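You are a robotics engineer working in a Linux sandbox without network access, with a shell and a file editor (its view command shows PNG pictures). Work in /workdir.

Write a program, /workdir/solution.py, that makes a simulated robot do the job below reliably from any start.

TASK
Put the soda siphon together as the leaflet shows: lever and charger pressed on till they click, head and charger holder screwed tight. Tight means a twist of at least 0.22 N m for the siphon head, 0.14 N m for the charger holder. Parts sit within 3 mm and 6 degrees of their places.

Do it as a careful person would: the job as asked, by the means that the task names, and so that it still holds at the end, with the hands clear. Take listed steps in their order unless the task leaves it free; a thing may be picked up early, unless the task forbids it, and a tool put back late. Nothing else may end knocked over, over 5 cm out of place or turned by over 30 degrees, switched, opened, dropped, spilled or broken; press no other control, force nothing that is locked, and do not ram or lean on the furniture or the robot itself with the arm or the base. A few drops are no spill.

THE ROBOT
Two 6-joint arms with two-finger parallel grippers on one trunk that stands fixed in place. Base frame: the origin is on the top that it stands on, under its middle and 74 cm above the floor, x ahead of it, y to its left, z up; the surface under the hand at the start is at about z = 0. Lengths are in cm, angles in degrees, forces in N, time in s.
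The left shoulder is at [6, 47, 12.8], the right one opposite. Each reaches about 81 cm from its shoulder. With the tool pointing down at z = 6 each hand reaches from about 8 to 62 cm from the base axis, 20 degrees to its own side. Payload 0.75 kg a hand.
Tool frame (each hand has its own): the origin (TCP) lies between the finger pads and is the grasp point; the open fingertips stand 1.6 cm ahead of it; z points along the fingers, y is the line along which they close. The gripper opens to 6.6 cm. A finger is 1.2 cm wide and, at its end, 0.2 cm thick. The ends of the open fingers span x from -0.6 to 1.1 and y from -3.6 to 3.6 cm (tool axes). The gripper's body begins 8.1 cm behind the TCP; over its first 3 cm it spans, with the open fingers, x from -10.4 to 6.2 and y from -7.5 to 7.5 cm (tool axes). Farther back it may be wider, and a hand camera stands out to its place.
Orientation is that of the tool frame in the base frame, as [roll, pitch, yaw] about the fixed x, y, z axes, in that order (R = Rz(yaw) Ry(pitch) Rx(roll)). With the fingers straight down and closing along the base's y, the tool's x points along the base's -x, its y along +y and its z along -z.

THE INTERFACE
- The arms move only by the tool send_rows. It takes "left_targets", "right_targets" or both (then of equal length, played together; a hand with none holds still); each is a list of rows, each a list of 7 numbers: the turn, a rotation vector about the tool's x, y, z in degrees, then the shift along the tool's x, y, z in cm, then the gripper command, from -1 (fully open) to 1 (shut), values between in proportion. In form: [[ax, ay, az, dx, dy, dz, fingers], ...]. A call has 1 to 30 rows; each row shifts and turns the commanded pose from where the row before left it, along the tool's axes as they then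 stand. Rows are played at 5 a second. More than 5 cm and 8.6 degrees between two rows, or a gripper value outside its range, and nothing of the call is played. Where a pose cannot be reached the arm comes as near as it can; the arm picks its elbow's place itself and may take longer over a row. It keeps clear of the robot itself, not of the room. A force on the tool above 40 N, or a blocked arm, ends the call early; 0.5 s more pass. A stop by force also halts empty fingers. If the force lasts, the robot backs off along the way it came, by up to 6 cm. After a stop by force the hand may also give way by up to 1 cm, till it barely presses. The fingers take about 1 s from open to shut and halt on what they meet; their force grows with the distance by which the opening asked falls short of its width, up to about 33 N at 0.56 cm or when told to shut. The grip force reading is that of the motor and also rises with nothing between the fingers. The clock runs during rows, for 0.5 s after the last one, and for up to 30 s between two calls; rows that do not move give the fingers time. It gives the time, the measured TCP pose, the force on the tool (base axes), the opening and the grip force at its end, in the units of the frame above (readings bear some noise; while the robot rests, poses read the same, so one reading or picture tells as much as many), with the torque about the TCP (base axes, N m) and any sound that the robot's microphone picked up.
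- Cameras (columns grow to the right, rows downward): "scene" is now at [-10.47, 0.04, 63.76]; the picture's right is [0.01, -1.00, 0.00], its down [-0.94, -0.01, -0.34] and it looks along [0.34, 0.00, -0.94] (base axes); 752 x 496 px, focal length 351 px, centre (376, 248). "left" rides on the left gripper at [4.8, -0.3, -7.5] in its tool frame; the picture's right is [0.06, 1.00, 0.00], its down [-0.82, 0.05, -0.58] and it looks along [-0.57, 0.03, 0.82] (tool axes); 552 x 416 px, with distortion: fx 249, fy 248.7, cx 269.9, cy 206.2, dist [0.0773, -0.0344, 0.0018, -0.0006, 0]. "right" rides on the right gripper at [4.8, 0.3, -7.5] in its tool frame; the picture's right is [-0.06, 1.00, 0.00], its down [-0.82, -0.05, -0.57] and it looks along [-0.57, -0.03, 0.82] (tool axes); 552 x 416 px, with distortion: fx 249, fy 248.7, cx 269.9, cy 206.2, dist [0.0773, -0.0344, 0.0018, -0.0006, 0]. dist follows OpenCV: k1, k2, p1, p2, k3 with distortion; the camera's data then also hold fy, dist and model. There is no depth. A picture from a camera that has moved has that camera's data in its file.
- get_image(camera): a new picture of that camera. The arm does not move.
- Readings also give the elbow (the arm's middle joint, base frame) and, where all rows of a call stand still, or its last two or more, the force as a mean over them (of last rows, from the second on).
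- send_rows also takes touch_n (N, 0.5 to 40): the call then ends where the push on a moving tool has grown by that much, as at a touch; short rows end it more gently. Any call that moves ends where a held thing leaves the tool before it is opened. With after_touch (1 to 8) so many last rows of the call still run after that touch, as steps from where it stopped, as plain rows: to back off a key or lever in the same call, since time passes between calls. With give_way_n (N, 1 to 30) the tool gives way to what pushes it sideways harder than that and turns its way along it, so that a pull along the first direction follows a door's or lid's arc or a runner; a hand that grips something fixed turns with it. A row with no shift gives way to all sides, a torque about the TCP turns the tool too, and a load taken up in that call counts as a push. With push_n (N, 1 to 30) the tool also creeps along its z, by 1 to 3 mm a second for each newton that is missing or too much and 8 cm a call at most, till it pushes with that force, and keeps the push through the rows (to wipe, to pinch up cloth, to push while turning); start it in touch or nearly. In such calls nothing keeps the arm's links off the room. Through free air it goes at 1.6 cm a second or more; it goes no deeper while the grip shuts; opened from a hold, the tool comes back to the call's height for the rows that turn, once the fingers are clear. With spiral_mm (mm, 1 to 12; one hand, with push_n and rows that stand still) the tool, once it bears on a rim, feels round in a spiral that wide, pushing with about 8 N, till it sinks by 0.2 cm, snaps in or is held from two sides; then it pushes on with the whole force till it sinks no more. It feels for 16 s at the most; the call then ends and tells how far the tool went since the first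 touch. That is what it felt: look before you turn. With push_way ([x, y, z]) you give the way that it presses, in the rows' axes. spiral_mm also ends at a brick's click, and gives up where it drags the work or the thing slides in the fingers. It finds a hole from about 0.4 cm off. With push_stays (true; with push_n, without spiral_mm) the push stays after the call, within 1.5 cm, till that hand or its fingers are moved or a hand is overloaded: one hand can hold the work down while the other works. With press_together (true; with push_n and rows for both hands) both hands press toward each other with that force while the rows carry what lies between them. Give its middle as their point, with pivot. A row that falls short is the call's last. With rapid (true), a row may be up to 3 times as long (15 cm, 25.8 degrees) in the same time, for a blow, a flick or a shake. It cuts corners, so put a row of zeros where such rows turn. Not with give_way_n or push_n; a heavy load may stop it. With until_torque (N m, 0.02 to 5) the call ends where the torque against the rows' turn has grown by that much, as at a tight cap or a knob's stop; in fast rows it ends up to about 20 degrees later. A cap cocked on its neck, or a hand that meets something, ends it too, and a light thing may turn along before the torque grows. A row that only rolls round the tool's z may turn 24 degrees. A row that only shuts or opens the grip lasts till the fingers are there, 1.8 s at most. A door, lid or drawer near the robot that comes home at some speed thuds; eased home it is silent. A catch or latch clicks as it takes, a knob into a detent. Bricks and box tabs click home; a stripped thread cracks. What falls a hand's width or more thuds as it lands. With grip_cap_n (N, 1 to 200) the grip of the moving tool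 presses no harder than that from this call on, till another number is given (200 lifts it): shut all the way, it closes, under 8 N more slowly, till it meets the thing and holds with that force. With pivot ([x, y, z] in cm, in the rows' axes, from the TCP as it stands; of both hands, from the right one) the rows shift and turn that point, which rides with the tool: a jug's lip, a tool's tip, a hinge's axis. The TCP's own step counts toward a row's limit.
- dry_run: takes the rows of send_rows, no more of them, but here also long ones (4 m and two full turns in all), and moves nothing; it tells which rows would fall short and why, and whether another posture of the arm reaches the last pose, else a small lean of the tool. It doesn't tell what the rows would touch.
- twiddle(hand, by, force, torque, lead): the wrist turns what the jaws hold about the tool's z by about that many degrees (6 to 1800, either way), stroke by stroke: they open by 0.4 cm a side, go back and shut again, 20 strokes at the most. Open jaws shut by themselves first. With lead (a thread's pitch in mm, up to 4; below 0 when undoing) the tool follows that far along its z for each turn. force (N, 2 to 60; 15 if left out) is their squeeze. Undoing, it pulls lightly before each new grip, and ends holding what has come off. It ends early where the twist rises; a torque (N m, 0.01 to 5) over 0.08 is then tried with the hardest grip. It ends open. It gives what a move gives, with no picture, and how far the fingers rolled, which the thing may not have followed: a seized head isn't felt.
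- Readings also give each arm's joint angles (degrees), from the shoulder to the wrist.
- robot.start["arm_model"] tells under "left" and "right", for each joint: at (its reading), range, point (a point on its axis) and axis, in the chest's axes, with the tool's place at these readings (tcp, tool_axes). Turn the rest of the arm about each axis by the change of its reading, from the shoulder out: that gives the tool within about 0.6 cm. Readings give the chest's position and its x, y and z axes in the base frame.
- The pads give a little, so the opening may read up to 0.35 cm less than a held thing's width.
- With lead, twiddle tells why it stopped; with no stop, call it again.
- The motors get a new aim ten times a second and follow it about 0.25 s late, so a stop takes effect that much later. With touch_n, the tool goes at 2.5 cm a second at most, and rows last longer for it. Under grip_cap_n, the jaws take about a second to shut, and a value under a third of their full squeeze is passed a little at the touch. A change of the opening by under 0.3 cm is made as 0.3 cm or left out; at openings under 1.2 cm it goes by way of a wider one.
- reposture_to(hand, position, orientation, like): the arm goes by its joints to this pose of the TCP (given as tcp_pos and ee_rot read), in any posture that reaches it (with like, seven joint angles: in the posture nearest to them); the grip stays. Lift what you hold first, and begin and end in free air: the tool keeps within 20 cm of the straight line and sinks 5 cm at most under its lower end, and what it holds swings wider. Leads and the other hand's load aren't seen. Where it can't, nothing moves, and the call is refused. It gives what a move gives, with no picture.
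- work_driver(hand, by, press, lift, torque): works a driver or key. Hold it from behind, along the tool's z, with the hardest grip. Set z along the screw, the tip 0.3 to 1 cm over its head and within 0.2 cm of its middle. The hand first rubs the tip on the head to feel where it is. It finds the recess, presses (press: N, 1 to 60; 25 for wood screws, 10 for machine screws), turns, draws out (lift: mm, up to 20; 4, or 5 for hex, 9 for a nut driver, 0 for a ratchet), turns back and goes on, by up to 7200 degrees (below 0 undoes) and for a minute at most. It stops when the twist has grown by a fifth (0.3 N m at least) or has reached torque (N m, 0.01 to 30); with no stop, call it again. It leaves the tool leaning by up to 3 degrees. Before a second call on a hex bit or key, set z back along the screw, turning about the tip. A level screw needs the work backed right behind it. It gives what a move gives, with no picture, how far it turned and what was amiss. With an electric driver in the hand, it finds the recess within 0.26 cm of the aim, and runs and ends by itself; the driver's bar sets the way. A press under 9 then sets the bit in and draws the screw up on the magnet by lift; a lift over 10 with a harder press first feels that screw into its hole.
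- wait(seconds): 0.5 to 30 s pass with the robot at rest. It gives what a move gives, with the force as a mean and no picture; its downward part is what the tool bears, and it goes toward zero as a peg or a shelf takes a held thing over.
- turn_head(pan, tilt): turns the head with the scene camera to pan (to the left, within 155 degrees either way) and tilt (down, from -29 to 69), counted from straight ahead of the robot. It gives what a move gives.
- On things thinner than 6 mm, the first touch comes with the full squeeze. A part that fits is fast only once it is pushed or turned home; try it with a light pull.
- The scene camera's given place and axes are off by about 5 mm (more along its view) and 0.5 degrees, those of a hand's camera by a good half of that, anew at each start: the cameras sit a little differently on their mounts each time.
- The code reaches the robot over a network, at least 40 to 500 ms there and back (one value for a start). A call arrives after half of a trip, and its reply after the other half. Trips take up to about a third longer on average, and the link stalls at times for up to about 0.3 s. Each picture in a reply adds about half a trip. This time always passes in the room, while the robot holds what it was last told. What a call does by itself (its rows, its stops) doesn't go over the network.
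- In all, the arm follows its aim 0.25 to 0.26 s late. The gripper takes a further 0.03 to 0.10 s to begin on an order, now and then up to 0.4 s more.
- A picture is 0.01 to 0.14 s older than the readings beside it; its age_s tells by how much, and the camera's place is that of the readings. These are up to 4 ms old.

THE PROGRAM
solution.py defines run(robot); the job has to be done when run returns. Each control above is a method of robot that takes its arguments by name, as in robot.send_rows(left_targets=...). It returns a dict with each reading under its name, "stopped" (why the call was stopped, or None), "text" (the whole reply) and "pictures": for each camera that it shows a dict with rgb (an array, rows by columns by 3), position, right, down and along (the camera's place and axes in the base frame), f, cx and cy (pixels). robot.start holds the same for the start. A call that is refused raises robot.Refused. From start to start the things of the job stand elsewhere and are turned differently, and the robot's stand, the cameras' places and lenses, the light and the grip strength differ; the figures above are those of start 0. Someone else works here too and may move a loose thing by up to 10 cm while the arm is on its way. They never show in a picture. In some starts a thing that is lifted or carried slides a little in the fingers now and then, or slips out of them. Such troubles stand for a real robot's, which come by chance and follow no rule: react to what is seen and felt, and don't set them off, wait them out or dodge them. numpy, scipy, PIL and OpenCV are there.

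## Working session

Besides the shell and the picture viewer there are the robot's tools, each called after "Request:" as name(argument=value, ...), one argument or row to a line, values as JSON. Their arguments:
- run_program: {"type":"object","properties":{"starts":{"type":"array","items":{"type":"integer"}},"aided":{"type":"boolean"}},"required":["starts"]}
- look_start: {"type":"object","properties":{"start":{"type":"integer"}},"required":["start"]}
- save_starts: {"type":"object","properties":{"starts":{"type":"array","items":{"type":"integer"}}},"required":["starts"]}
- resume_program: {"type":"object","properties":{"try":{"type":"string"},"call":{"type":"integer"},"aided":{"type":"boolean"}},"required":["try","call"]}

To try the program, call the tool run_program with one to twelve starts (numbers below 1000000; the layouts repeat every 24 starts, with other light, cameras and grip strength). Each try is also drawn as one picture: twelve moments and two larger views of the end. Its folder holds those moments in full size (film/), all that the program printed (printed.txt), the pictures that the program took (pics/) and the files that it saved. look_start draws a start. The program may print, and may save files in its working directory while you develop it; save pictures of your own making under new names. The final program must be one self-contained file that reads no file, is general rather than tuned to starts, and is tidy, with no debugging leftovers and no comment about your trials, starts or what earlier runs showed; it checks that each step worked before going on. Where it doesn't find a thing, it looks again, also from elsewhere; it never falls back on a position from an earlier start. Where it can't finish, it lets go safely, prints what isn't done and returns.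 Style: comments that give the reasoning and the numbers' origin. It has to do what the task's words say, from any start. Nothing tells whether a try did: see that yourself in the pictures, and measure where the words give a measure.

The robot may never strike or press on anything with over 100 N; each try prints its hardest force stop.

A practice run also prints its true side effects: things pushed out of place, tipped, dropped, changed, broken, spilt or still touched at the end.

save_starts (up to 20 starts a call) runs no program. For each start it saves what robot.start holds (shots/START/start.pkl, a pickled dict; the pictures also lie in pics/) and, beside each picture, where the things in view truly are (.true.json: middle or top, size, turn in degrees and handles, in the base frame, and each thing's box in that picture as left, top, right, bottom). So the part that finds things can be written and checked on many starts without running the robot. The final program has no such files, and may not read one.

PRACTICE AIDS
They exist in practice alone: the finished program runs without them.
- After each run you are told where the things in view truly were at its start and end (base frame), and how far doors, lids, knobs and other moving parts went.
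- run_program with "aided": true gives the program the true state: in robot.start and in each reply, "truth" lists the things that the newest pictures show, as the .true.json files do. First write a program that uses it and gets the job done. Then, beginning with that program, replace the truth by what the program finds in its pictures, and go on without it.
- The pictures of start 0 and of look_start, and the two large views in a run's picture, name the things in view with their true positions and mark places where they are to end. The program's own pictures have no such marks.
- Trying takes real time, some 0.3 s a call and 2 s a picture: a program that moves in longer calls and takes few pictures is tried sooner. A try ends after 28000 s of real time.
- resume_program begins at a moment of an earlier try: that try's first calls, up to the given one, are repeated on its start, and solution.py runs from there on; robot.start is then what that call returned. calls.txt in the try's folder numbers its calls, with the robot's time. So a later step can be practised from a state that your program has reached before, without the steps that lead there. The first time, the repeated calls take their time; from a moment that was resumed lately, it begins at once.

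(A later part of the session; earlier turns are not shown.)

```bash
cd /workdir && ls && wc -l src/*.py && ls tools exp bak && cat tools/build.sh && cat exp/dev.py
```

```text
__pycache__
bak
exp
pics
runs
shots
solution.py
src
start0
tools
view
    66 src/a_geo.py
   130 src/b_shape.py
    93 src/c_kin.py
   124 src/d_body.py
   319 src/e_arm.py
   226 src/f_view.py
   126 src/g_find.py
   109 src/h_calib.py
   142 src/i_grasp.py
   249 src/j_cell.py
   157 src/k_hand.py
   239 src/l_place.py
   122 src/m_fasten.py
    82 src/n_job.py
  2184 total
bak:
src_0
src_037
src_039
src_041
src_1
src_2

exp:
arm0.py
b2.py
base.py
dev.py
h.py
k1.py
m1.py
m2.py
m3.py
m4.py
m5.py
m6.py
m7.py
m8.py
m_sp.py
rec.py
survey.py

tools:
ba.py
both.py
build.sh
cal5.py
calls.py
ed.py
epi.py
gauge.py
geo.py
grip.py
harvest.py
hv.py
idp.py
idq.py
kinfit.py
lag.py
lag2.py
lg.sh
lib.py
lin.py
lin2.py
maps.py
mock.py
nopick.py
off.py
pecks.sh
pics.py
plot.py
pp.py
replay.py
servo.py
servo2.py
shapes0.py
shapes1.py
sheet.py
shown.py
t_aim.py
t_dry.py
t_dry2.py
t_dry3.py
t_dry4.py
t_find.py
t_fing.py
t_fing2.py
t_flank.py
t_flank2.py
t_job.py
t_l6.py
t_leaf.py
t_lever.py
t_lever2.py
t_lever3.py
t_lever4.py
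t_lever5.py
t_lever6.py
t_mem.py
t_neck.py
t_pick.py
t_plan.py
t_route.py
t_route2.py
t_route3.py
t_second.py
tab.py
twists.py
zoom.py
#!/bin/bash
# usage: build.sh [extra files]
cd /workdir; cat src/*.py "$@" > solution.py; python3 -m py_compile solution.py && wc -l solution.py


import pickle, os, traceback
np.set_printoptions(precision=2, suppress=True, linewidth=200)
LOG, SHOWN, REC = [], [], []


def note(*a):
    with open("log.txt", "a") as f:
        f.write(f"{len(REC[0].calls) + REC[0].base - 1 if REC else 0:3d} " + " ".join(f"{x:.2f}" if isinstance(x, float) else str(x) for x in a) + "\n")


def show(view, name, T, things=(), wanted=True, sz=200):
    if not wanted: return
    shape = SHAPES[name]
    held, view.held = view.held, [h for h in view.held if h[0] is not shape]
    P, u, n, l, p = view.outline(shape, T, things)
    view.held = held
    H, W = view.rgb.shape[:2]
    w = u if len(u) > 5 and name != "bottle" else view.project(apply(T, shape.mid[shape.mid[:, 2] > shape.mid[:, 2].max() - 3]))
    lo, hi = np.clip(w.min(0), 0, [W, H]), np.clip(w.max(0), 0, [W, H])
    c, k = (lo + hi) / 2, sz / ((hi - lo).max() * 1.3 + 30)
    A = np.array([[k, 0, sz / 2 - k * c[0]], [0, k, sz / 2 - k * c[1]]])
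    im = cv2.warpAffine(view.rgb[..., ::-1], A, (sz, sz), flags=cv2.INTER_CUBIC)
    if len(u):
        off, sure = view.edges(u, n, p, 1.5)
        for q, g in zip(u @ A[:, :2].T + A[:, 2], sure * ramp(abs(off), 1.6, .6)):
            cv2.circle(im, tuple((q * 16).astype(int)), 12, (0, 255, 0) if g > .4 else (255, 0, 255), -1, cv2.LINE_AA, 4)
    label = f"{len(REC[0].calls) + REC[0].base - 1 if REC else 0} {name}"
    cv2.putText(im, label, (3, 13), 0, 0.45, (0, 0, 0), 3); cv2.putText(im, label, (3, 13), 0, 0.45, (0, 255, 255), 1)
    SHOWN.append((int(label.split()[0]), cv2.imencode('.jpg', im)[1]))


class Rec:
    def __init__(s, robot):
        s._r = robot; s.start = robot.start; s.Refused = robot.Refused; s.calls = [0]; s.base = 0; REC[:] = [s]
        s.f = open('stream.pkl', 'wb'); pickle.dump(('start', {}, robot.start), s.f)

    def __getattr__(s, n):
        f = getattr(s._r, n)
        def g(**k):
            r = f(**k); s.calls.append(0); pickle.dump((n, k, r), s.f)
            odd = [l for l in r.get("text", "").split("\n") if l and not l.startswith(("time", "left", "right", "chest", "head pan", "picture"))]
            if odd and n != "get_image":
                note("TEXT", odd, [k for k in r if not k.startswith(("time", "left", "right", "chest", "head pan", "picture", "text", "stopped"))])
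            return r
        return g

    def dump(s):
        s.f.close()
        with open('stream.pkl', 'rb') as f:
            pickle.dump([pickle.load(f) for _ in s.calls], open('calls.pkl', 'wb'))
        os.remove('stream.pkl')
        pickle.dump(SHOWN, open('shown.pkl', 'wb'))


def save(job, tag):
    n = len(REC[0].calls) + REC[0].base - 1
    note("SAVE", tag)
    state = {k: v for k, v in job.__dict__.items() if k not in ("robot", "arms")}
    state = {k: ("ARM", v.hand) if isinstance(v, Arm) else v for k, v in state.items()}
    pickle.dump((n, state, [{k: tuple(v) if isinstance(v, Grip) else [a.load[1]] * bool(v) if k == "glimpses" and a.load else [] if k == "glimpses" else v for k, v in a.__dict__.items() if k not in ("robot", "other")} for a in job.arms]), open(f"state_{tag}.pkl", "wb"))


def load(robot, path, call=None):
    n, state, arms = pickle.load(open(path, "rb"))
    job = Job.__new__(Job)
    job.robot, job.arms = robot, tuple(Arm.__new__(Arm) for _ in arms)
    for a, d, o in zip(job.arms, arms, job.arms[::-1]):
        a.__dict__.update({'readings': 1, 'true_mount': d['mount'], 'snags': np.zeros((0, 6)), 'glimpses': [d['load'][1]] if d['load'] else [], **d}, robot=robot, other=o)
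        a.grasp = a.grasp and Grip(*a.grasp)
    for a in job.arms: a.sounds = state.get("sounds", [])
    job.__dict__.update({k: job.arms[v[1] == "right"] if isinstance(v, tuple) and len(v) == 2 and isinstance(v[0], str) and v[0] == "ARM" else v for k, v in state.items()})
    robot.base = call or n
    if call:
        for a in job.arms:
            a.read(robot.start)
            a.aim, a.readings = a.felt_aim(), 1
    return job


main = run


def run(robot):
    robot = Rec(robot)
    try:
        main(robot)
    except Exception:
        note(traceback.format_exc())
        print(traceback.format_exc()[-400:])
    finally:
        robot.dump()
```

```bash
cd /workdir && cat src/l_place.py
```

```text
# ---------------------------------------------------------------- putting the parts on

MOVE = 4.0   # what moving the bottle costs, over and above its grasp


def likeliest(misses):
    """Where the opening most likely is, given where a part has landed on the rim instead. All is along the camera's
    view, which is the less certain, and across it; the unit is the part's play in its seat."""
    spots = np.mgrid[-5:5.1:0.25, -3:3.1:0.25].reshape(2, -1).T
    odds = np.exp(-((spots / (2, 1.3)) ** 2).sum(1))
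    for miss in misses:
        odds *= 1 - 0.85 * np.exp(-(norm(spots - miss, axis=1) / 1.2) ** 4)
    return spots[odds.argmax()]


def flank(view, foot):
    """The step sideways from this point to the middle of the bottle's teal flank, or None if that is not in view."""
    side, across = unit(np.cross(Z, foot - view.eye)), np.linspace(-5.5, 5.5, 111)
    points = foot + across[:, None, None] * side + np.linspace(2, 10, 17)[:, None] * Z
    teal = np.percentile(view.amount("teal", view.project(points)), 75, axis=1)   # past fingers and lettering
    band = across[(teal > 0.5) & (abs(across - across[np.convolve(teal, np.ones(55), "same").argmax()]) < 3.7)]
    note("flank", len(band), band[[0, -1]] if len(band) else None)
    if 42 < len(band) < 72:   # where the band is narrower than the bottle, gloss has taken an edge: it tells less then
        middle, doubt = (band[0] + band[-1]) / 2, max(6.1 - np.ptp(band), 0) / 4
        return side * (middle - np.clip(middle, -doubt, doubt))


class Placer(Handler):
    def station(self, things):
        """The cheapest way to work on the bottle where it stands: one hand round its flank, camera underneath, the other
        turning freely above the head and above wherever the socket may end. Its load is the bottle's foot."""
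        foot = pose(things["bottle"][:3, 3] * (1, 1, 0))
        loose = without(things, "bottle", *list(STEPS)[:4], *self.fitted)
        azimuth, tilt, high = np.mgrid[0:360:10, 70:91:10, 6.5:10.1:1].reshape(3, -1)
        tools = pose(high[:, None] * Z, aimed(azimuth, tilt)) @ pose(-0.6 * Z)
        tops = foot @ pose(np.array([(0, 0, 17.5), *ring(SOCKET, 24)])[:, None], aimed(np.arange(0, 360, 30), 0))
        plans = []
        for arm in self.free_arms():
            turning = postures(arm.other, from_above(tops.reshape(-1, 4, 4), 4), loose, opening=5.3, load=None)[1]
            starts, costs = postures(arm, from_behind(foot @ tools, 6), {**loose, "work": foot}, opening=OPEN)
            costs += 0.5 * self.attempts * arm.random.random(len(costs))
            k = costs.argmin()   # the wrist's stop always takes one of the twelve turns
            cost = costs[k] + np.minimum(np.sort(turning.reshape(5, -1))[:, :-1], 60).mean()
            plans.append(Plan(cost, arm, None, inv(tools[k]), starts[k]))
        return min(plans, key=lambda plan: plan.cost)

    def steady(self):
        """Have one hand hold the bottle still, and give the other."""
        if not self.steadying:
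            plan = self.station(self.things)
            if plan.cost == np.inf:
                raise Setback("no hand can hold the bottle where it stands")
            arm, foot = plan.arm, self.things["bottle"][:3, 3] * (1, 1, 0)
            note("steady", plan.cost, arm.hand, plan.start)
            arm.opening = OPEN
            arm.travel(plan.start, self.things)
            for back in (3.5, 1):   # the open fingers pass the bottle by only 3 mm
                step = flank(self.look(arm), foot)
                if step is None or norm(step) > 1.2:
                    self.missing["bottle"] = self.things["bottle"]
                    raise Setback("the bottle is not where it was")
                foot = foot + step
                arm.slide(pose(foot) @ inv(plan.load) @ pose(-back * Z), pace=0.7, free=back > 3)
            if arm.reaches(pose(foot) @ inv(plan.load), 0.9, step=0.35):
                arm.grip(0, grip_cap_n=200)
            note("held", arm.width, arm.reply[arm.hand + "_grasp_force"])
            if not holds(arm, 6.1):
                self.missing["bottle"] = self.things["bottle"]
                raise Setback("the fingers are not round the bottle")
            self.steadying = arm
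        return self.steadying.other

    def putters(self, name, things):
        """The arms that may put the part on. The charger wedges in its socket, so the bottle is held for it."""
        return [self.station(things).arm.other] if name == "charger" and not self.steadying else self.free_arms()

    def plan_for(self, name, things):
        return self.plan(name, self.picks(name, things, self.putters(name, things)), on_seat(name, things), things)

    def outlook(self, spot):
        """What the steps to come would cost with the bottle at this spot: those before the head, and the rest."""
        things, costs = {**self.things, "bottle": pose(spot)}, np.zeros(2)
        for k, name in enumerate(STEPS):
            if name not in self.fitted:
                cost = self.plan_for(name, things).cost
                if cost > RELAY and name != "dip tube" and self.picks(name, things, self.arms, aside=True):
                    cost = RELAY   # only the dip tube cannot be stood anywhere else
                costs[int(k > 2)] += min(cost, 50)
            things[name] = seat_of(name, things)
            if name == "head":
                costs[1] += 2 * min(self.station(things).cost, 50)
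        return costs

    def arrange(self):
        """Stand the bottle where the steps to come are easiest. That is about 41 cm from the shoulder of the arm that
        screws: near enough for its tool to point straight down, and still in the other arm's reach."""
        free, room = self.free_spots("bottle")
        spots = [self.things["bottle"][:3, 3] * (1, 1, 0)]
        for hand in SIDE:
            near, far = (norm((free - shoulder(side))[:, :2], axis=1) for side in (hand, OTHER[hand]))
            spots += best_apart(free, np.minimum(room, 6) - 0.4 * abs(near - 41) - 0.5 * np.maximum(far - 60, 0), 7, 4.5)
        early, late = np.transpose([self.outlook(spot) for spot in spots])
        note("outlook", *[f"\n      {spot[:2]} {a:.1f} {b:.1f}" for spot, a, b in zip(spots, early, late)])
        # The bottle can be moved once more before the head goes on.
        costs = early + (late if "gasket" in self.fitted else np.minimum(late, late.min() + 2 * MOVE))
        least, best, picks = costs[0], None, self.picks("bottle", self.things, self.arms, aside=True)
        for k in np.argsort(costs):
            if costs[k] + MOVE < least:
                target = self.on_spots("bottle", laid_out("bottle", spots[k]))
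                plan = self.plan("bottle", picks, target, self.things)
                if costs[k] + MOVE + plan.cost < least:
                    least, best = costs[k] + MOVE + plan.cost, (plan, target)
        if best:
            note("move bottle", least, best[1][0][0, :3, 3])
            self.put(self.take("bottle", best[0]), best[1])
        self.arranged = True

    def vantages(self, arm, view, parts):
        """Two ways, one to each side, from here to where the camera sees much of these parts: across, then up or down.
        From right above them, the fingers and what they hold are in the way."""
        side = unit(arm.tool[:3, 1] * (1, 1, 0))
        shifts = np.mgrid[-7.5:7.6:2.5, -5:5.1:2.5, -5:2.6:2.5].reshape(3, -1).T
        steps = shifts @ np.array([np.cross(side, Z), side, Z])
        ways = pose(steps[:, None] * np.array([(1, 1, 0), (1, 1, 0.5), (1, 1, 1)])) @ arm.tool
        q, merit = arm.joints(ways), np.zeros(len(ways))
        for k in np.nonzero(in_range(q).all(1) & (abs(q - arm.q).max((1, 2)) < 45) & (shifts[:, 1] != 0))[0]:
            if arm.clearance(q[k], self.things).min() > 1:
                merit[k] = sum(imagined(view, ways[k, 2]).outline(
                    SHAPES[part], self.things[part], list(without(self.things, part).items()))[3].sum() for part in parts)
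        merit /= 1 + norm(shifts, axis=1) / 8
        best = [(merit * (sign * shifts[:, 1] > 0)).argmax() for sign in (1, -1)]
        note("vantages", shifts[best].tolist(), merit[best])
        return [ways[k, ::2] for k in dict.fromkeys(best) if merit[k] > 0]

    def line_up(self, arm, name):
        """Bring the held part over its seat and measure both in the same pictures, so that the arm's errors cancel.
        Gives the part's pose when it is home."""
        goal, base = self.carry(arm, on_seat(name, self.things)), STEPS[name].base
        turned, views, back = inv(seat_of(name, self.things)) @ goal, [self.in_hand(arm)], arm.tool
        for across, end in self.vantages(arm, views[0], {self.mark("bottle"), base}):
            arm.slide(back, across, end, free=True)
            views.append(self.in_hand(arm))
            back = across
        arm.slide(back)
        self.confirm("bottle", views, 0.25)
        goal = seat_of(name, self.things) @ turned
        if name == "holder":   # the charger may lean a little in its socket, and it is its top that has to be met
            T, share = fit(SHAPES[base], self.things[base], views, (0.05, 0.05, 0.05, 1.5, 1.5, 0.01),
                           list(without(self.things, base).items()))
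            note("charger top", share, gap(self.things[base], T))
            goal = pose((share > SURE) * (apply(T, 6 * Z) - apply(self.things[base], 6 * Z)) * (1, 1, 0)) @ goal
        return goal

    def wedge(self, arm):
        """Push the charger into its socket far enough to stand, and tell whether it went. It sinks by 0.15 to 0.4 cm for
        10 N there, and not at all on the rim."""
        heights = []
        for force in (3, 6, 9, 12):
            arm.push(-force * Z)
            heights.append(arm.tool[2, 3])
            note("   wedge", force, arm.bearing(-Z), arm.tool[:3, 3], rotvec((arm.tool @ arm.load[1])[:3, :3] @ spin(Z, -heading((arm.tool @ arm.load[1])[:3, 0]))), self.sounds)
            if heights[0] - heights[-1] > 0.3:
                break
        return heights[0] - heights[-1] > 0.1

    def insert(self, arm, name, goal):
        """Lower the held part until it rests over its seat. Where it lands on the rim, feel for the opening."""
        step, side, misses = STEPS[name], unit(arm.tool[:3, 1] * (1, 1, 0)), []
        axes, play = np.array([np.cross(side, Z), side]), 0.25 if name == "dip tube" else 0.08
        inside = step.entry - 1.2 if step.entry > 3 else step.rest

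        def offset():
            return (arm.tool @ arm.load[1] - goal)[:3, 3]

        def lower(start, end, shift):
            rim = apply(arm.load[1], max(step.entry - start, 0) * Z)   # the part's point that passes the rim
            arm.approach(pose(end * Z + shift) @ goal @ inv(arm.load[1]), -Z, start - end, point=rim)
            note("lowered", name, axes @ shift, offset()[2], axes @ offset(), gap(goal, arm.tool @ arm.load[1])[3:])

        def peck(shift):
            arm.slide(pose((step.entry + 1.5) * Z + shift) @ goal @ inv(arm.load[1]))
            lower(step.entry + 0.5, inside, shift)

        def entered():
            limit = max(step.most, inside + 0.3)
            if name == "charger" and self.wedge(arm):
                return True
            if offset()[2] < limit:
                self.in_hand(arm)   # the rim may have pushed it up in the fingers instead
            return offset()[2] < limit

        if name == "lever":
            # It goes on by only 0.7 cm, and a picture tells little along the line of sight. Set on the stem's top, well
            # off the middle, it shows how far out that is.
            peck(0.35 * side)
            sight = goal[:3, 3] - arm.camera(arm.q)[:3, 3]
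            goal = pose(sight / sight[2] * np.clip(offset()[2] - step.entry, -0.4, 0.4)) @ goal
        for _ in range(16):
            shift = play * likeliest(misses) @ axes
            peck(shift)
            if entered():
                break
            misses.append(axes @ offset() / play)
        else:
            raise Setback(f"the {name} does not go in")
        if inside > step.rest:
            lower(step.rest + 0.6, step.rest, 0.5 * shift * (name != "dip tube"))
            if offset()[2] > step.most + (name == "neck tube"):   # that one is light and smooth: it drops the last bit
                raise Setback(f"the {name} sticks on its way down")

    def place(self, name):
        """Put the part on loosely, with whichever hand does it best."""
        arm = next((arm for arm in self.arms if arm.load), None)
        if not arm:
            if not self.arranged and "head" not in self.fitted:
                self.arrange()
            plan = self.plan_for(name, self.things)
            if self.steadying and plan.cost > 6:
                self.let_go()
                plan = self.plan_for(name, self.things)
            if plan.cost > RELAY and name != "dip tube" and self.relay(name, self.putters(name, self.things), plan.cost):
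                return
            if not plan.arm:
                self.arranged = False
                raise Setback(f"no grasp brings the {name} to the bottle")
            arm = self.take(name, plan)
        if name == "charger" and not self.steadying:
            self.park(arm)
            self.steady()
        goal = self.line_up(arm, name)
        self.insert(arm, name, goal)
        self.release(arm, arm.tool @ arm.load[1], 0.9)
        if not self.seated(name, self.things[name], [self.look(arm)]):
            self.missing[name] = self.things[name]
            raise Setback(f"the {name} is not seen on its seat")
        self.arranged &= name != "gasket"
        self.park(arm)
```

```bash
cd /workdir && cat src/k_hand.py src/e_arm.py
```

```text
# ---------------------------------------------------------------- taking and putting

# A way to take a part: its cost, the arm, the grip, the part's pose in the tool's frame, and the joint angles before it.
Plan = namedtuple("Plan", "cost arm grip load start")
RELAY = 9.0   # the cost of setting a part down on the way and taking it anew; a plain transfer costs about 2 in all


class Handler(Cell):
    def around(self, name, things):
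        """All but this thing and what rides on it."""
        return without(things, name, *self.fitted * (name == "bottle"))

    def picks(self, name, things, arms, aside=False):
        """The ways to take the part, cheapest first: to put it on, or just to set it aside. Each new attempt at a step
        shuffles them more."""
        spare, found = SPARE.get(name, []) * aside, []
        for rank, grip in enumerate([GRIPS[name]] + spare):
            tools, awkward = grasps(name, things[name], grip, (0, -15, 15) if spare else (0,), self.attempts)
            loads = inv(tools) @ things[name]
            for arm in arms:
                starts, costs = postures(arm, from_behind(tools), self.around(name, things),
                                         opening=grip.width + SLACK, load=None, near=["table"])
                costs += awkward + bool(rank) if aside else liking(name, loads)
                costs += 0.5 * self.attempts * arm.random.random(len(costs))
                found += [Plan(costs[k], arm, grip, loads[k], starts[k]) for k in np.nonzero(costs < np.inf)[0]]
        return sorted(found, key=lambda pick: pick.cost)

    def places(self, arm, name, grip, load, target, things):
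        """Joint angles and costs for bringing the part, held like this, straight down onto each of the target's goals."""
        goals, rise = target
        return postures(arm, from_above(goals @ inv(load), rise, 0.7), self.around(name, things), 0.2,
                        opening=grip.width + 0.8, load=(name, load), near=ORDER[:ORDER.index(name)])

    def plan(self, name, picks, target, things, known=None):
        """The cheapest of the picks, counting what it costs to put the part on the target with it; known keeps such
        costs for the next call."""
        best, known = Plan(np.inf, None, None, None, None), {} if known is None else known
        for pick in picks:
            if pick.cost + 0.5 < best.cost:
                load = squared(pick.grip, pick.load)
                key = pick.arm.hand, pick.grip.point, *load[:3, :3].round(1).ravel()
                if key not in known:
                    known[key] = self.places(pick.arm, name, pick.grip, load, target, things)[1].min()
                if pick.cost + known[key] < best.cost:
                    best = pick._replace(cost=pick.cost + known[key])
        return best

    def take(self, name, plan):
        grip, arm, views = plan.grip, plan.arm, []
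        note("take", name, plan.cost, arm.hand, plan.start, plan.load[:3, 2], grip.point)
        arm.opening = grip.width + SLACK
        arm.travel(plan.start, self.things)
        for back in (2.2, 0.9):
            views.append(self.look(arm))
            for some in (views[-1:], views)[:len(views)]:   # first the new view alone: the part may just have been moved
                self.confirm(name, some)
            arm.slide(self.things[name] @ inv(plan.load) @ pose(-back * Z), free=True)
        if not arm.reaches(self.things[name] @ inv(plan.load), 0.35):
            raise Setback(f"the fingers met something on their way round the {name}")
        load = squared(grip, inv(arm.tool) @ self.things[name])
        arm.grip(0, grip_cap_n=grip.force)
        note("grip", name, arm.width, arm.reply[arm.hand + "_grasp_force"])
        if not holds(arm, grip.width):
            self.missing[name] = self.things[name]
            raise Setback(f"the fingers missed the {name}")
        arm.load, arm.grasp, arm.glimpses, self.things = (name, load), grip, [load], self.around(name, self.things)
        self.get_clear(arm, Z, 2)
        if name != "bottle":
            self.in_hand(arm)   # over the bare table its edges show best
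        return arm

    def in_hand(self, arm):
        """A new view, from which is measured how the part sits in the fingers. All views since it was taken are fitted
        together, as each has another background, but count as one, as all have the same outlook. It may also have slid
        or swung between the pads; that is believed if a wide search in the new view fits clearly better."""
        name, view = arm.load[0], self.look(arm)
        shape, frame = SHAPES[name], view.tool @ pose((PAD_X, 0, TIP - arm.grasp.depth))
        before, *views = arm.glimpses
        views = [imagined(old, view.tool) for old in views[-3:]] + [copy.copy(view)]
        T, share = fit(shape, view.tool @ before, views, (0.15, 0.07, 0.12, 0.7, 1.3, 0.7), (), frame, 1 / len(views))
        stayed, slid = (fit(shape, T, [view], spread_, frame=frame) for spread_ in ([0.01] * 6, (0.5, 0.05, 0.5, 1, 12, 1)))
        note("in hand", name, share, stayed[1], slid[1], gap(inv(frame) @ view.tool @ arm.load[1], inv(frame) @ T), gap(inv(frame) @ T, inv(frame) @ slid[0]))
        if slid[1] > max(stayed[1] + 0.15, 0.5):
            (T, share), before, views = slid, inv(view.tool) @ slid[0], views[-1:]
        show(view, name, T)
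        arm.glimpses = [before] + views
        if share > SURE:
            arm.load = name, inv(view.tool) @ T
        view.held = [(shape, view.tool @ arm.load[1])]
        return view

    def release(self, arm, T, spare):
        """Open the fingers by spare, leaving the part at pose T, and draw back."""
        name, arm.load = arm.load[0], None
        self.update(name, T)
        arm.push(0 * Z, hold=0)
        arm.grip(arm.grasp.width + spare, grip_cap_n=200)
        self.get_clear(arm, -arm.tool[:3, 2], 5)

    def carry(self, arm, target):
        """Bring the held part over the best of the target's goals, and tell which that is."""
        name, load = arm.load
        starts, costs = self.places(arm, name, arm.grasp, load, target, self.things)
        k = (costs + 0.03 * norm((starts - arm.q) * PACE, axis=1)).argmin()
        if costs[k] == np.inf:
            raise Setback(f"the {name} cannot be put there the way it is held")
        arm.travel(starts[k], self.things)
        return target[0][k]

    def on_spots(self, name, poses):
        """These poses on the table as a target; a round part that lies may also be rolled over."""
        return spins(poses, 180 if name in ("charger", "holder") else 360).reshape(-1, 4, 4), 3

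    def put(self, arm, target):
        """Set the held part down."""
        name, goal = arm.load[0], self.carry(arm, target)
        if self.mark(name) == name:
            self.in_hand(arm)
        if arm.approach(pose(-0.1 * Z) @ goal @ inv(arm.load[1]), -Z, 0.9, force=2) > 0.9:
            raise Setback(f"the {name} does not come down to the table")
        self.release(arm, goal, 1.6)
        self.confirm(name, [self.look(arm)])
        self.park(arm)

    def set_down(self, arm):
        """Free the hand: the dip tube goes back into its block, any other part onto a free spot close by."""
        name = arm.load[0]
        if name == "dip tube" and "block" in self.things:
            return self.put(arm, (spins(self.things["block"] @ RESTS[name][0]), 4.5))
        spots, room = self.free_spots(name)
        spots = best_apart(spots, np.minimum(room, 5) - 0.2 * norm(spots - arm.tool[:3, 3], axis=1), 10, 4)
        self.put(arm, self.on_spots(name, laid_out(name, spots, 30)))

    def relay(self, name, arms, direct):
        """Set the part down where one of these arms can take it better, if that costs less than direct; tell whether it
        did."""
        spots, room = self.free_spots(name)
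        middle = 12 * X + 0.3 * np.mean([shoulder(arm.hand) for arm in arms], 0) * Y
        spots = best_apart(spots, np.minimum(room, 5) - 0.15 * norm(spots - middle, axis=1), 20, 4.5)
        poses = laid_out(name, spots, 30).reshape(-1, 12 if name in ("neck tube", "gasket") else 1, 4, 4)
        seat, known, onward, best = on_seat(name, self.things), {}, [], None
        for T in poses:
            things = {**self.things, name: T[0]}
            onward.append(self.plan(name, self.picks(name, things, arms), seat, things, known).cost + RELAY - 4)
        picks = self.picks(name, self.things, self.free_arms(), aside=True)
        for k in np.argsort(onward)[:60]:
            if picks and onward[k] + picks[0].cost + 0.5 < direct:
                target = self.on_spots(name, poses[k])
                plan = self.plan(name, picks[:150], target, self.things)
                if onward[k] + plan.cost < direct:
                    direct, best = onward[k] + plan.cost, (plan, target)
        if best:
            note("relay", name, direct, best[1][0][0, :3, 3])
            self.put(self.take(name, best[0]), best[1])
        return bool(best)


# ---------------------------------------------------------------- arms

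OPEN = 6.6
PACE = np.array([0.2, 0.2, 0.15, 0.13, 0.13, 0.13])   # about how many rows a degree of each joint takes
COMPLIANCE = np.array([0.44, 0.43, 0.26, 0.6, 0.6, 4.0])   # degrees that a command leads for 1 N m read, as measured
LOADED = 0.62   # beyond its friction, a joint needs only this share of that lead

# What makes an arm's true pose differ from its reading, and the spread of each: zero of the six joints, shift and turn
# of the camera about the fingertips, give of the joints under the arm's weight, shift and tilt of the shoulder.
ZERO, MOUNT, GIVE, FOOT = (slice(k, k + 6) for k in range(0, 24, 6))
SPREAD = np.r_[1, 0.5, 0.5, 3, 2, 3, [0.03] * 3, [0.3] * 3, 0.01, 0.05, 0.1, 0.4, 0.4, 0.01, [0.2] * 3, 0.4, 0.4, 0.01]


class Setback(Exception):
    """A step did not go as planned, and may be tried again."""


def eased(count):
    t = np.arange(1, count + 1) / count
    return t - 0.6 * np.sin(2 * np.pi * t) / (2 * np.pi)


def between(a, b, t):
    """Joint angles on the way from a to b. Where the wrist stretches, its two rolls share an axis and the arm
    could not tell them apart, so they stand still there."""
    fine = np.linspace(0, 1, 60)
    free = np.cumsum(abs(a[4] + fine * (b[4] - a[4])) > 12) + 1e-6 * fine
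    roll = np.interp(t, fine, (free - free[0]) / (free[-1] - free[0]))
    return a + np.stack([t, t, t, roll, t, roll], -1) * (b - a)


def in_range(q):
    """Clear of the joints' limits, of the stretched elbow and of the stretched wrist."""
    inside = (q > LOW + (5, 5, 26, 8, 4, 6)) & (q < HIGH - (5, 4, 8, 8, 6, 6))
    return inside.all(-1) & (abs(q[..., 4]) > 18)


def shortened(way, more, reach):
    """The shortest free way through the corners of this one, the middles of its legs, and more postures. A corner costs
    two rows, and legs are checked only as needed."""
    middles = np.array([between(a, b, 0.5) for a, b in zip(way, way[1:])])
    nodes, last = list(np.r_[way, middles[in_range(middles)], more]), len(way) - 1
    cost, good = norm((np.array(nodes)[:, None] - nodes) * PACE, axis=2) + 2, {(k, k + 1) for k in range(last)}
    while True:
        before, way = dijkstra(cost.T, indices=last, return_predecessors=True)[1], [0]
        while way[-1] != last:
            way.append(before[way[-1]])
        for i, j in zip(way, way[1:]):
            if (i, j) not in good and reach(nodes[i], nodes[j]) is not nodes[j]:
                cost[i, j] = 0
                break
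            good.add((i, j))
        else:
            return np.array(nodes)[way]


class Arm:
    """Joint angles are always as read; poses are always true, as far as the calibration knows."""

    def __init__(self, robot, hand, sounds):
        self.robot, self.hand, self.sounds, self.other = robot, hand, sounds, None
        self.errors = np.zeros(24)
        self.opening = OPEN
        self.load = self.grasp = None   # the held part's name and its pose in the tool's frame, and by which grip it is held
        self.read(robot.start)
        # The camera's pose in the tool's frame: as it is given, and as the fingertips in its pictures show it.
        self.mount = self.true_mount = inv(forward(self.q, hand)) @ given_pose(robot.start["pictures"][hand])
        self.glimpses = []             # the views of that part since it last moved in the fingers, and its pose then
        self.snags = np.zeros((0, 6))  # postures that the arm was held up on its way to
        self.resume()
        self.random = np.random.default_rng(0)

    # ---- where it is

    def read(self, reply):
        axes = Rotation.from_euler("xyz", reply[self.hand + "_ee_rot"], degrees=True).as_matrix()
        self.q = refine(np.delete(reply[self.hand + "_joint angles"], 2),
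                        pose(reply[self.hand + "_tcp_pos"], axes), self.hand)
        self.reply, self.width = reply, reply[self.hand + "_gripper_width"]

    def foot(self):
        place = pose(shoulder(self.hand))
        return nudge(place, self.errors[FOOT]) @ inv(place)

    def links(self, q):
        q = q + self.errors[ZERO]
        return self.foot() @ chain(q + self.errors[GIVE] * gravity(q, self.hand), self.hand)

    def camera(self, q):
        return self.links(q)[..., 6, :, :] @ nudge(TIPS, self.errors[MOUNT]) @ inv(TIPS) @ self.true_mount

    @property
    def tool(self):
        return self.links(self.q)[6]

    def joints(self, T, bend=None):
        q = backward(inv(self.foot()) @ T, self.hand, np.sign(self.q[4]) if bend is None else bend)
        return q - self.errors[GIVE] * gravity(q, self.hand) - self.errors[ZERO]

    def spheres(self, q=None):
        """The arm without its fingers, as balls in the base frame."""
        links = self.links(self.q if q is None else q)
        return np.concatenate([np.c_[apply(links[k], b[:, :3]), b[:, 3]]
                               for k, b in ((6, HAND), (2, FOREARM), (1, UPPER_ARM))])

    def finger_spheres(self):
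        local = finger_balls(self.width)
        return np.c_[apply(self.tool, local[:, :3]), local[:, 3]][local[:, 3] > 0.3]

    def clearance(self, q, things, opening=None, load=(), near=(), floor=0.0):
        """Room around the arm at joint angles q (n, 6). The load, which is the held part unless given, is meant to
        come close to the things named in near; it and the fingers may do so with the table if that is named."""
        links = self.links(q)
        fingers = finger_balls(max(self.width, self.opening) if opening is None else opening)
        rigid = np.r_[fingers, HAND]
        centres, as_read = (np.concatenate([apply(T[:, k], b[:, :3]) for k, b in ((6, rigid), (2, FOREARM), (1, UPPER_ARM))], 1)
                            for T in (links, chain(q, self.hand)))
        radii = np.r_[rigid[:, 3], FOREARM[:, 3], UPPER_ARM[:, 3]]
        a, b, c = len(fingers), len(rigid), len(rigid) + len(FOREARM)
        low = 2.0 * ("table" in near)
        others = np.r_[self.other.spheres(), self.other.finger_spheres()]

        def apart(p, r, p2, r2):
            square = (p ** 2).sum(-1)[..., None] + (p2 ** 2).sum(-1)[..., None, :] - 2 * p @ np.swapaxes(p2, -1, -2)
            return (np.sqrt(np.maximum(square, 0)) - r2).min(-1) - r

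        room = [distance([s for thing in things.items() for s in placed(*thing)], centres) - radii,
                centres[:, :c, 2] - floor + low * (np.arange(c) < a) - radii[:c],
                np.minimum(distance(STAND[:3], centres[:, :c]), distance(SHELL, as_read[:, :c]) + 0.6) - radii[:c],
                apart(centres, radii, others[:, :3], others[:, 3]),
                apart(centres[:, :b], radii[:b], centres[:, c:], radii[c:]) + 0.5,
                apart(centres[:, a:b - 3], radii[a:b - 3], centres[:, b:c], radii[b:c]) + 2.5]
        load = self.load if load == () else load
        if load:
            points = apply(links[:, 6] @ load[1], HULL[load[0]])
            solids = STAND + [s for thing in things.items() if thing[0] not in near for s in placed(*thing)]
            room += [distance(solids, points) - 0.1, points[..., 2] - floor + low,
                     apart(points, 0, others[:, :3], others[:, 3]), apart(points, 0, centres[:, c:], radii[c:])]
            if load[0] == "bottle":   # it is carried upright: a lean of 25 degrees counts as touching
                room.append(50 * ((links[:, 6] @ load[1])[:, 2, 2:3] - 0.906))
        return np.concatenate(room, 1).min(1)

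    # ---- how it moves

    def lag(self, q, slack=0):
        """How far each joint's command must lie beyond q: by its sag under the arm's weight, and by the share slack
        (-1 to 1) of its friction's dead band. Both were measured by moving the joints to and fro."""
        load = gravity(q, self.hand)
        sag = (0, -0.2, 0.1, 0, -0.05, 0) - load * (0, 0.177, 0.11, 0.8, 0.43, 0)
        return sag + slack * ((0.12, 0.47, 0.4, 0.08, 0.19, 0.17) + abs(load) * (0, 0.098, 0, 0, 0, 0))

    def effort(self):
        """The torque that each joint's motor works against, friction and all. The force is given for the wrist."""
        axes, links = lever_arms(self.q, self.hand)
        force = self.reply.get(self.hand + "_mean force", self.reply[self.hand + "_force"])
        return np.cross(axes, links[4, :3, 3] - links[:6, :3, 3]) @ force / 100 + axes @ self.reply[self.hand + "_torque"]

    def strain(self):
        """That effort as a lead of the command, and the most that friction alone accounts for."""
        return (0, 0.3, 0, 0, 0, 0) - COMPLIANCE * self.effort(), self.lag(self.q, 1) - self.lag(self.q)

    def felt_aim(self):
        """The arm does not tell its command, but the motors' effort shows how far off that lies."""
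        lead, band = self.strain()
        return self.q + self.lag(self.q) + LOADED * lead + (1 - LOADED) * np.clip(lead, -1.3 * band, 1.3 * band)

    def resume(self):
        """Take the command from the present reading alone; readings counts those that it is known from."""
        self.aim, self.readings = self.felt_aim(), 1

    def bearing(self, way):
        """With how many N the tool pushes along way at least: what shoulder or elbow do beyond their friction."""
        levers, (lead, band) = way @ np.degrees(jacobian(self.q, self.hand)[:3]) / 100, self.strain()
        return ((lead * np.sign(levers) - band) / COMPLIANCE / np.maximum(abs(levers), 0.2))[1:3].max()

    def rows(self, aims, longest=(8.5, 4.9)):
        out = []
        for a, b in zip([self.aim] + list(aims), aims):
            for count in range(1, 30):
                T = forward(np.linspace(a, b, count + 1), self.hand)
                steps = inv(T[:-1]) @ T[1:]
                rows = np.c_[rotvec(steps[:, :3, :3]), steps[:, :3, 3], [1 - 2 * self.opening / OPEN] * count]
                if norm(rows[:, :3], axis=1).max() < longest[0] and norm(rows[:, 3:6], axis=1).max() < longest[1]:
                    break
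            out += rows.tolist()
        return out

    def play(self, aims, hold=2, free=False, **options):
        """Send the arm through these commands, and give it hold rows to come to rest. In free air (free), the
        running mean that tells where its command lies gets one more value. A stop begins that mean anew, and so does a
        stall, which shows as a command more than 1.3 cm off the felt one (otherwise they agree within 1 cm)."""
        rows = self.rows(list(aims) + [aims[-1]] * hold)
        self.aim = aims[-1]
        for k in range(0, len(rows), 30):
            reply = self.robot.send_rows(**{self.hand + "_targets": rows[k:k + 30]}, **options)
            self.read(reply)
            self.other.read(reply)
            self.sounds += re.findall("snap|pop", reply.get("heard") or "")
            if reply["stopped"]:
                self.resume()
                if "torque" not in reply["stopped"]:
                    raise Setback(f"the {self.hand} arm was stopped: {reply['stopped']}")
                return
        if hold and norm(gap(*forward(np.array([self.aim, self.felt_aim()]), self.hand))[:3]) > 1.3:
            note("STALL", self.q)
            self.resume()
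        elif free:
            self.readings = min(self.readings + 1, 5)
            self.aim = self.aim + (self.felt_aim() - self.aim) / self.readings

    def follow(self, path, **options):
        """Move through these joint angles, a row each, with the commands led by the joints' lag."""
        aims, last, sag = [], self.q, self.lag(self.q)
        slack = np.clip((self.aim - last - sag) / (self.lag(last, 1) - sag), -1, 1)
        for q in path:
            slack, last = np.clip(slack + (q - last) / 0.15, -1, 1), q
            aims.append(q + self.lag(q, slack))
        self.play(aims, **options)

    def pushing(self, force):
        """The command at which the tool pushes with this force (N, base axes) where it now is."""
        lead = LOADED * COMPLIANCE * (force @ np.degrees(jacobian(self.q, self.hand)[:3])) / 100
        return self.q + lead + self.lag(self.q, np.clip(lead / 0.2, -1, 1))

    def push(self, force, rows=1, **options):
        self.play(np.linspace(self.aim, self.pushing(force), rows + 1)[1:], **options)

    def slide(self, *poses, pace=1.2, **options):
        """On straight lines through these poses, by about pace (cm) a row."""
        path = [self.q]
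        for a, b in zip((self.tool,) + poses, poses):
            step = gap(a, b)
            t = eased(int(max(norm(step[:3]) / pace, norm(step[3:]) / 5)) + 1)[:, None]
            path += list(self.joints(pose(a[:3, 3] + t * step[:3], rot(t * step[3:]) @ a[:3, :3])))
        if not ((path > LOW) & (path < HIGH)).all() or abs(np.diff(path, axis=0)).max() > 25:
            raise Setback(f"the {self.hand} arm cannot reach along that line")
        self.follow(path[1:], **options)

    def creep(self, T, way, point=(0, 0, 0), step=0.25, force=4.0):
        """Go on along way, in which the arm has just moved, until this point of the tool is where it is at pose T, or
        something holds it back with this force; tell how far is left. The command's turn is coarse (some 0.4 degrees), so
        only its place is changed, by small steps, each of which also takes back what the last one strayed."""
        point, behind = np.array(point, float), 0.0
        miss = apply(T, point) - apply(self.tool, point)
        while miss @ way > 0.07 and behind < np.interp(self.bearing(way) - force, (-0.01, 0, 3), (2, 0.3, 0.05)):
            ahead = min(miss @ way, step)
            shift = ahead * way + np.clip(0.8 * (miss - (miss @ way) * way), -0.2, 0.2)
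            # The base joint moves the tool sideways alone, so its dead band has to be crossed on purpose.
            swing = jacobian(self.q, self.hand)[:3, 0]
            turn_ = shift @ swing / (swing @ swing)
            if abs(turn_) > 0.04:
                shift += swing * np.clip(0.1 * np.sign(turn_) - (self.aim - self.q)[0], *sorted((0, 0.2 * np.sign(turn_))))
            self.play([backward(pose(shift) @ forward(self.aim, self.hand), self.hand, np.sign(self.aim[4]))])
            before, miss = miss, apply(T, point) - apply(self.tool, point)
            behind = max(0.0, behind + max(ahead, 0.15) - (before - miss) @ way - 0.08)
            note("   creep", miss, behind, gap(self.tool, T)[3:], self.bearing(way))
        if behind >= 2:
            self.resume()   # held up with nothing felt: the controller has not taken those steps
        return miss @ way

    def reaches(self, T, within, **options):
        """Creep along the fingers to the pose T, and tell whether it came this close; if not, T is shunned from now on."""
        arrived = self.creep(T, self.tool[:3, 2], **options) < within
        self.snags = self.snags if arrived else np.r_[self.snags, [self.joints(T)]]
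        return arrived

    def approach(self, T, way, last=0.5, **options):
        """Along way to the pose T: quickly, then the last stretch (cm) with care."""
        self.slide(pose(-last * way) @ T, pace=0.8)
        return self.creep(T, way, **options)

    def route(self, goal, things, margin=2.0, **options):
        """Corners of a free way to the goal. From each end a tree of free legs grows toward postures above or behind that
        end, then toward ever wilder random ones, until the two meet."""
        ends = np.array([self.q, goal])
        least = self.clearance(ends, things, **options)

        def reach(a, b):
            """b, if the way there is free; else a posture a little short of what is in the way."""
            q = between(a, b, np.linspace(0, 1, int(2.5 * norm((b - a) * PACE)) + 3))
            # Near its two ends the way may be as tight as the ends themselves.
            allowed = (least - 0.15 + 0.5 * np.maximum(norm((q[:, None] - ends) * PACE, axis=2) - 0.5, 0)).min(1)
            free = self.clearance(q, things, **options) > np.minimum(allowed, margin)
            return b if free.all() else q[int(0.75 * free.argmin())]

        def grow(tree, target):
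            way = tree[norm(([way[-1] for way in tree] - target) * PACE, axis=1).argmin()]
            q = reach(way[-1], target)
            if q is target or in_range(q) and abs(q - way[-1]).max() > 2:
                tree.append(way + [q])
            return tree[-1][-1] is q

        if reach(self.q, goal) is goal:
            return ends
        up, back = np.array([(4, 0), (0, 5), (5, 5), (10, 0), (12, 5), (18, 0), (20, 8)]).T[:, :, None]
        near = np.stack([self.joints(pose(up * Z) @ self.links(q)[6] @ pose(-back * Z), np.sign(q[4])) for q in ends], 1)
        near, trees = near.reshape(-1, 6), ([[self.q]], [[goal]])
        for k in range(3000):
            own, other = trees[k % 2], trees[1 - k % 2]
            wide = np.array([25, 25, 30, 30, 35, 50]) * min(0.5 + k / 100, 1.6) * self.random.random()
            target = near[k] if k < len(near) else own[self.random.integers(len(own))][-1] + wide * self.random.normal(size=6)
            if in_range(target) and grow(own, target) and grow(other, own[-1][-1]) and other[-1][-1] is own[-1][-1]:
                return shortened(np.array(trees[0][-1] + trees[1][-1][-2::-1]), near[in_range(near)], reach)
        raise Setback(f"the {self.hand} arm finds no free way")

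    def travel(self, goal, things, **options):
        corners, path = self.route(goal, things, **options), []
        for a, b in zip(corners, corners[1:]):
            T = forward(between(a, b, np.linspace(0, 1, 21)), self.hand)
            steps = inv(T[:-1]) @ T[1:]
            count = 20 * max(norm(steps[:, :3, 3], axis=1).max() / 2.8, norm(rotvec(steps[:, :3, :3]), axis=1).max() / 5.3)
            path += [*between(a, b, eased(int(count) + 2)), b]
        self.follow(path, free=True)

    def grip(self, opening, **options):
        self.opening = opening
        self.play([self.aim], hold=3, **options)
```

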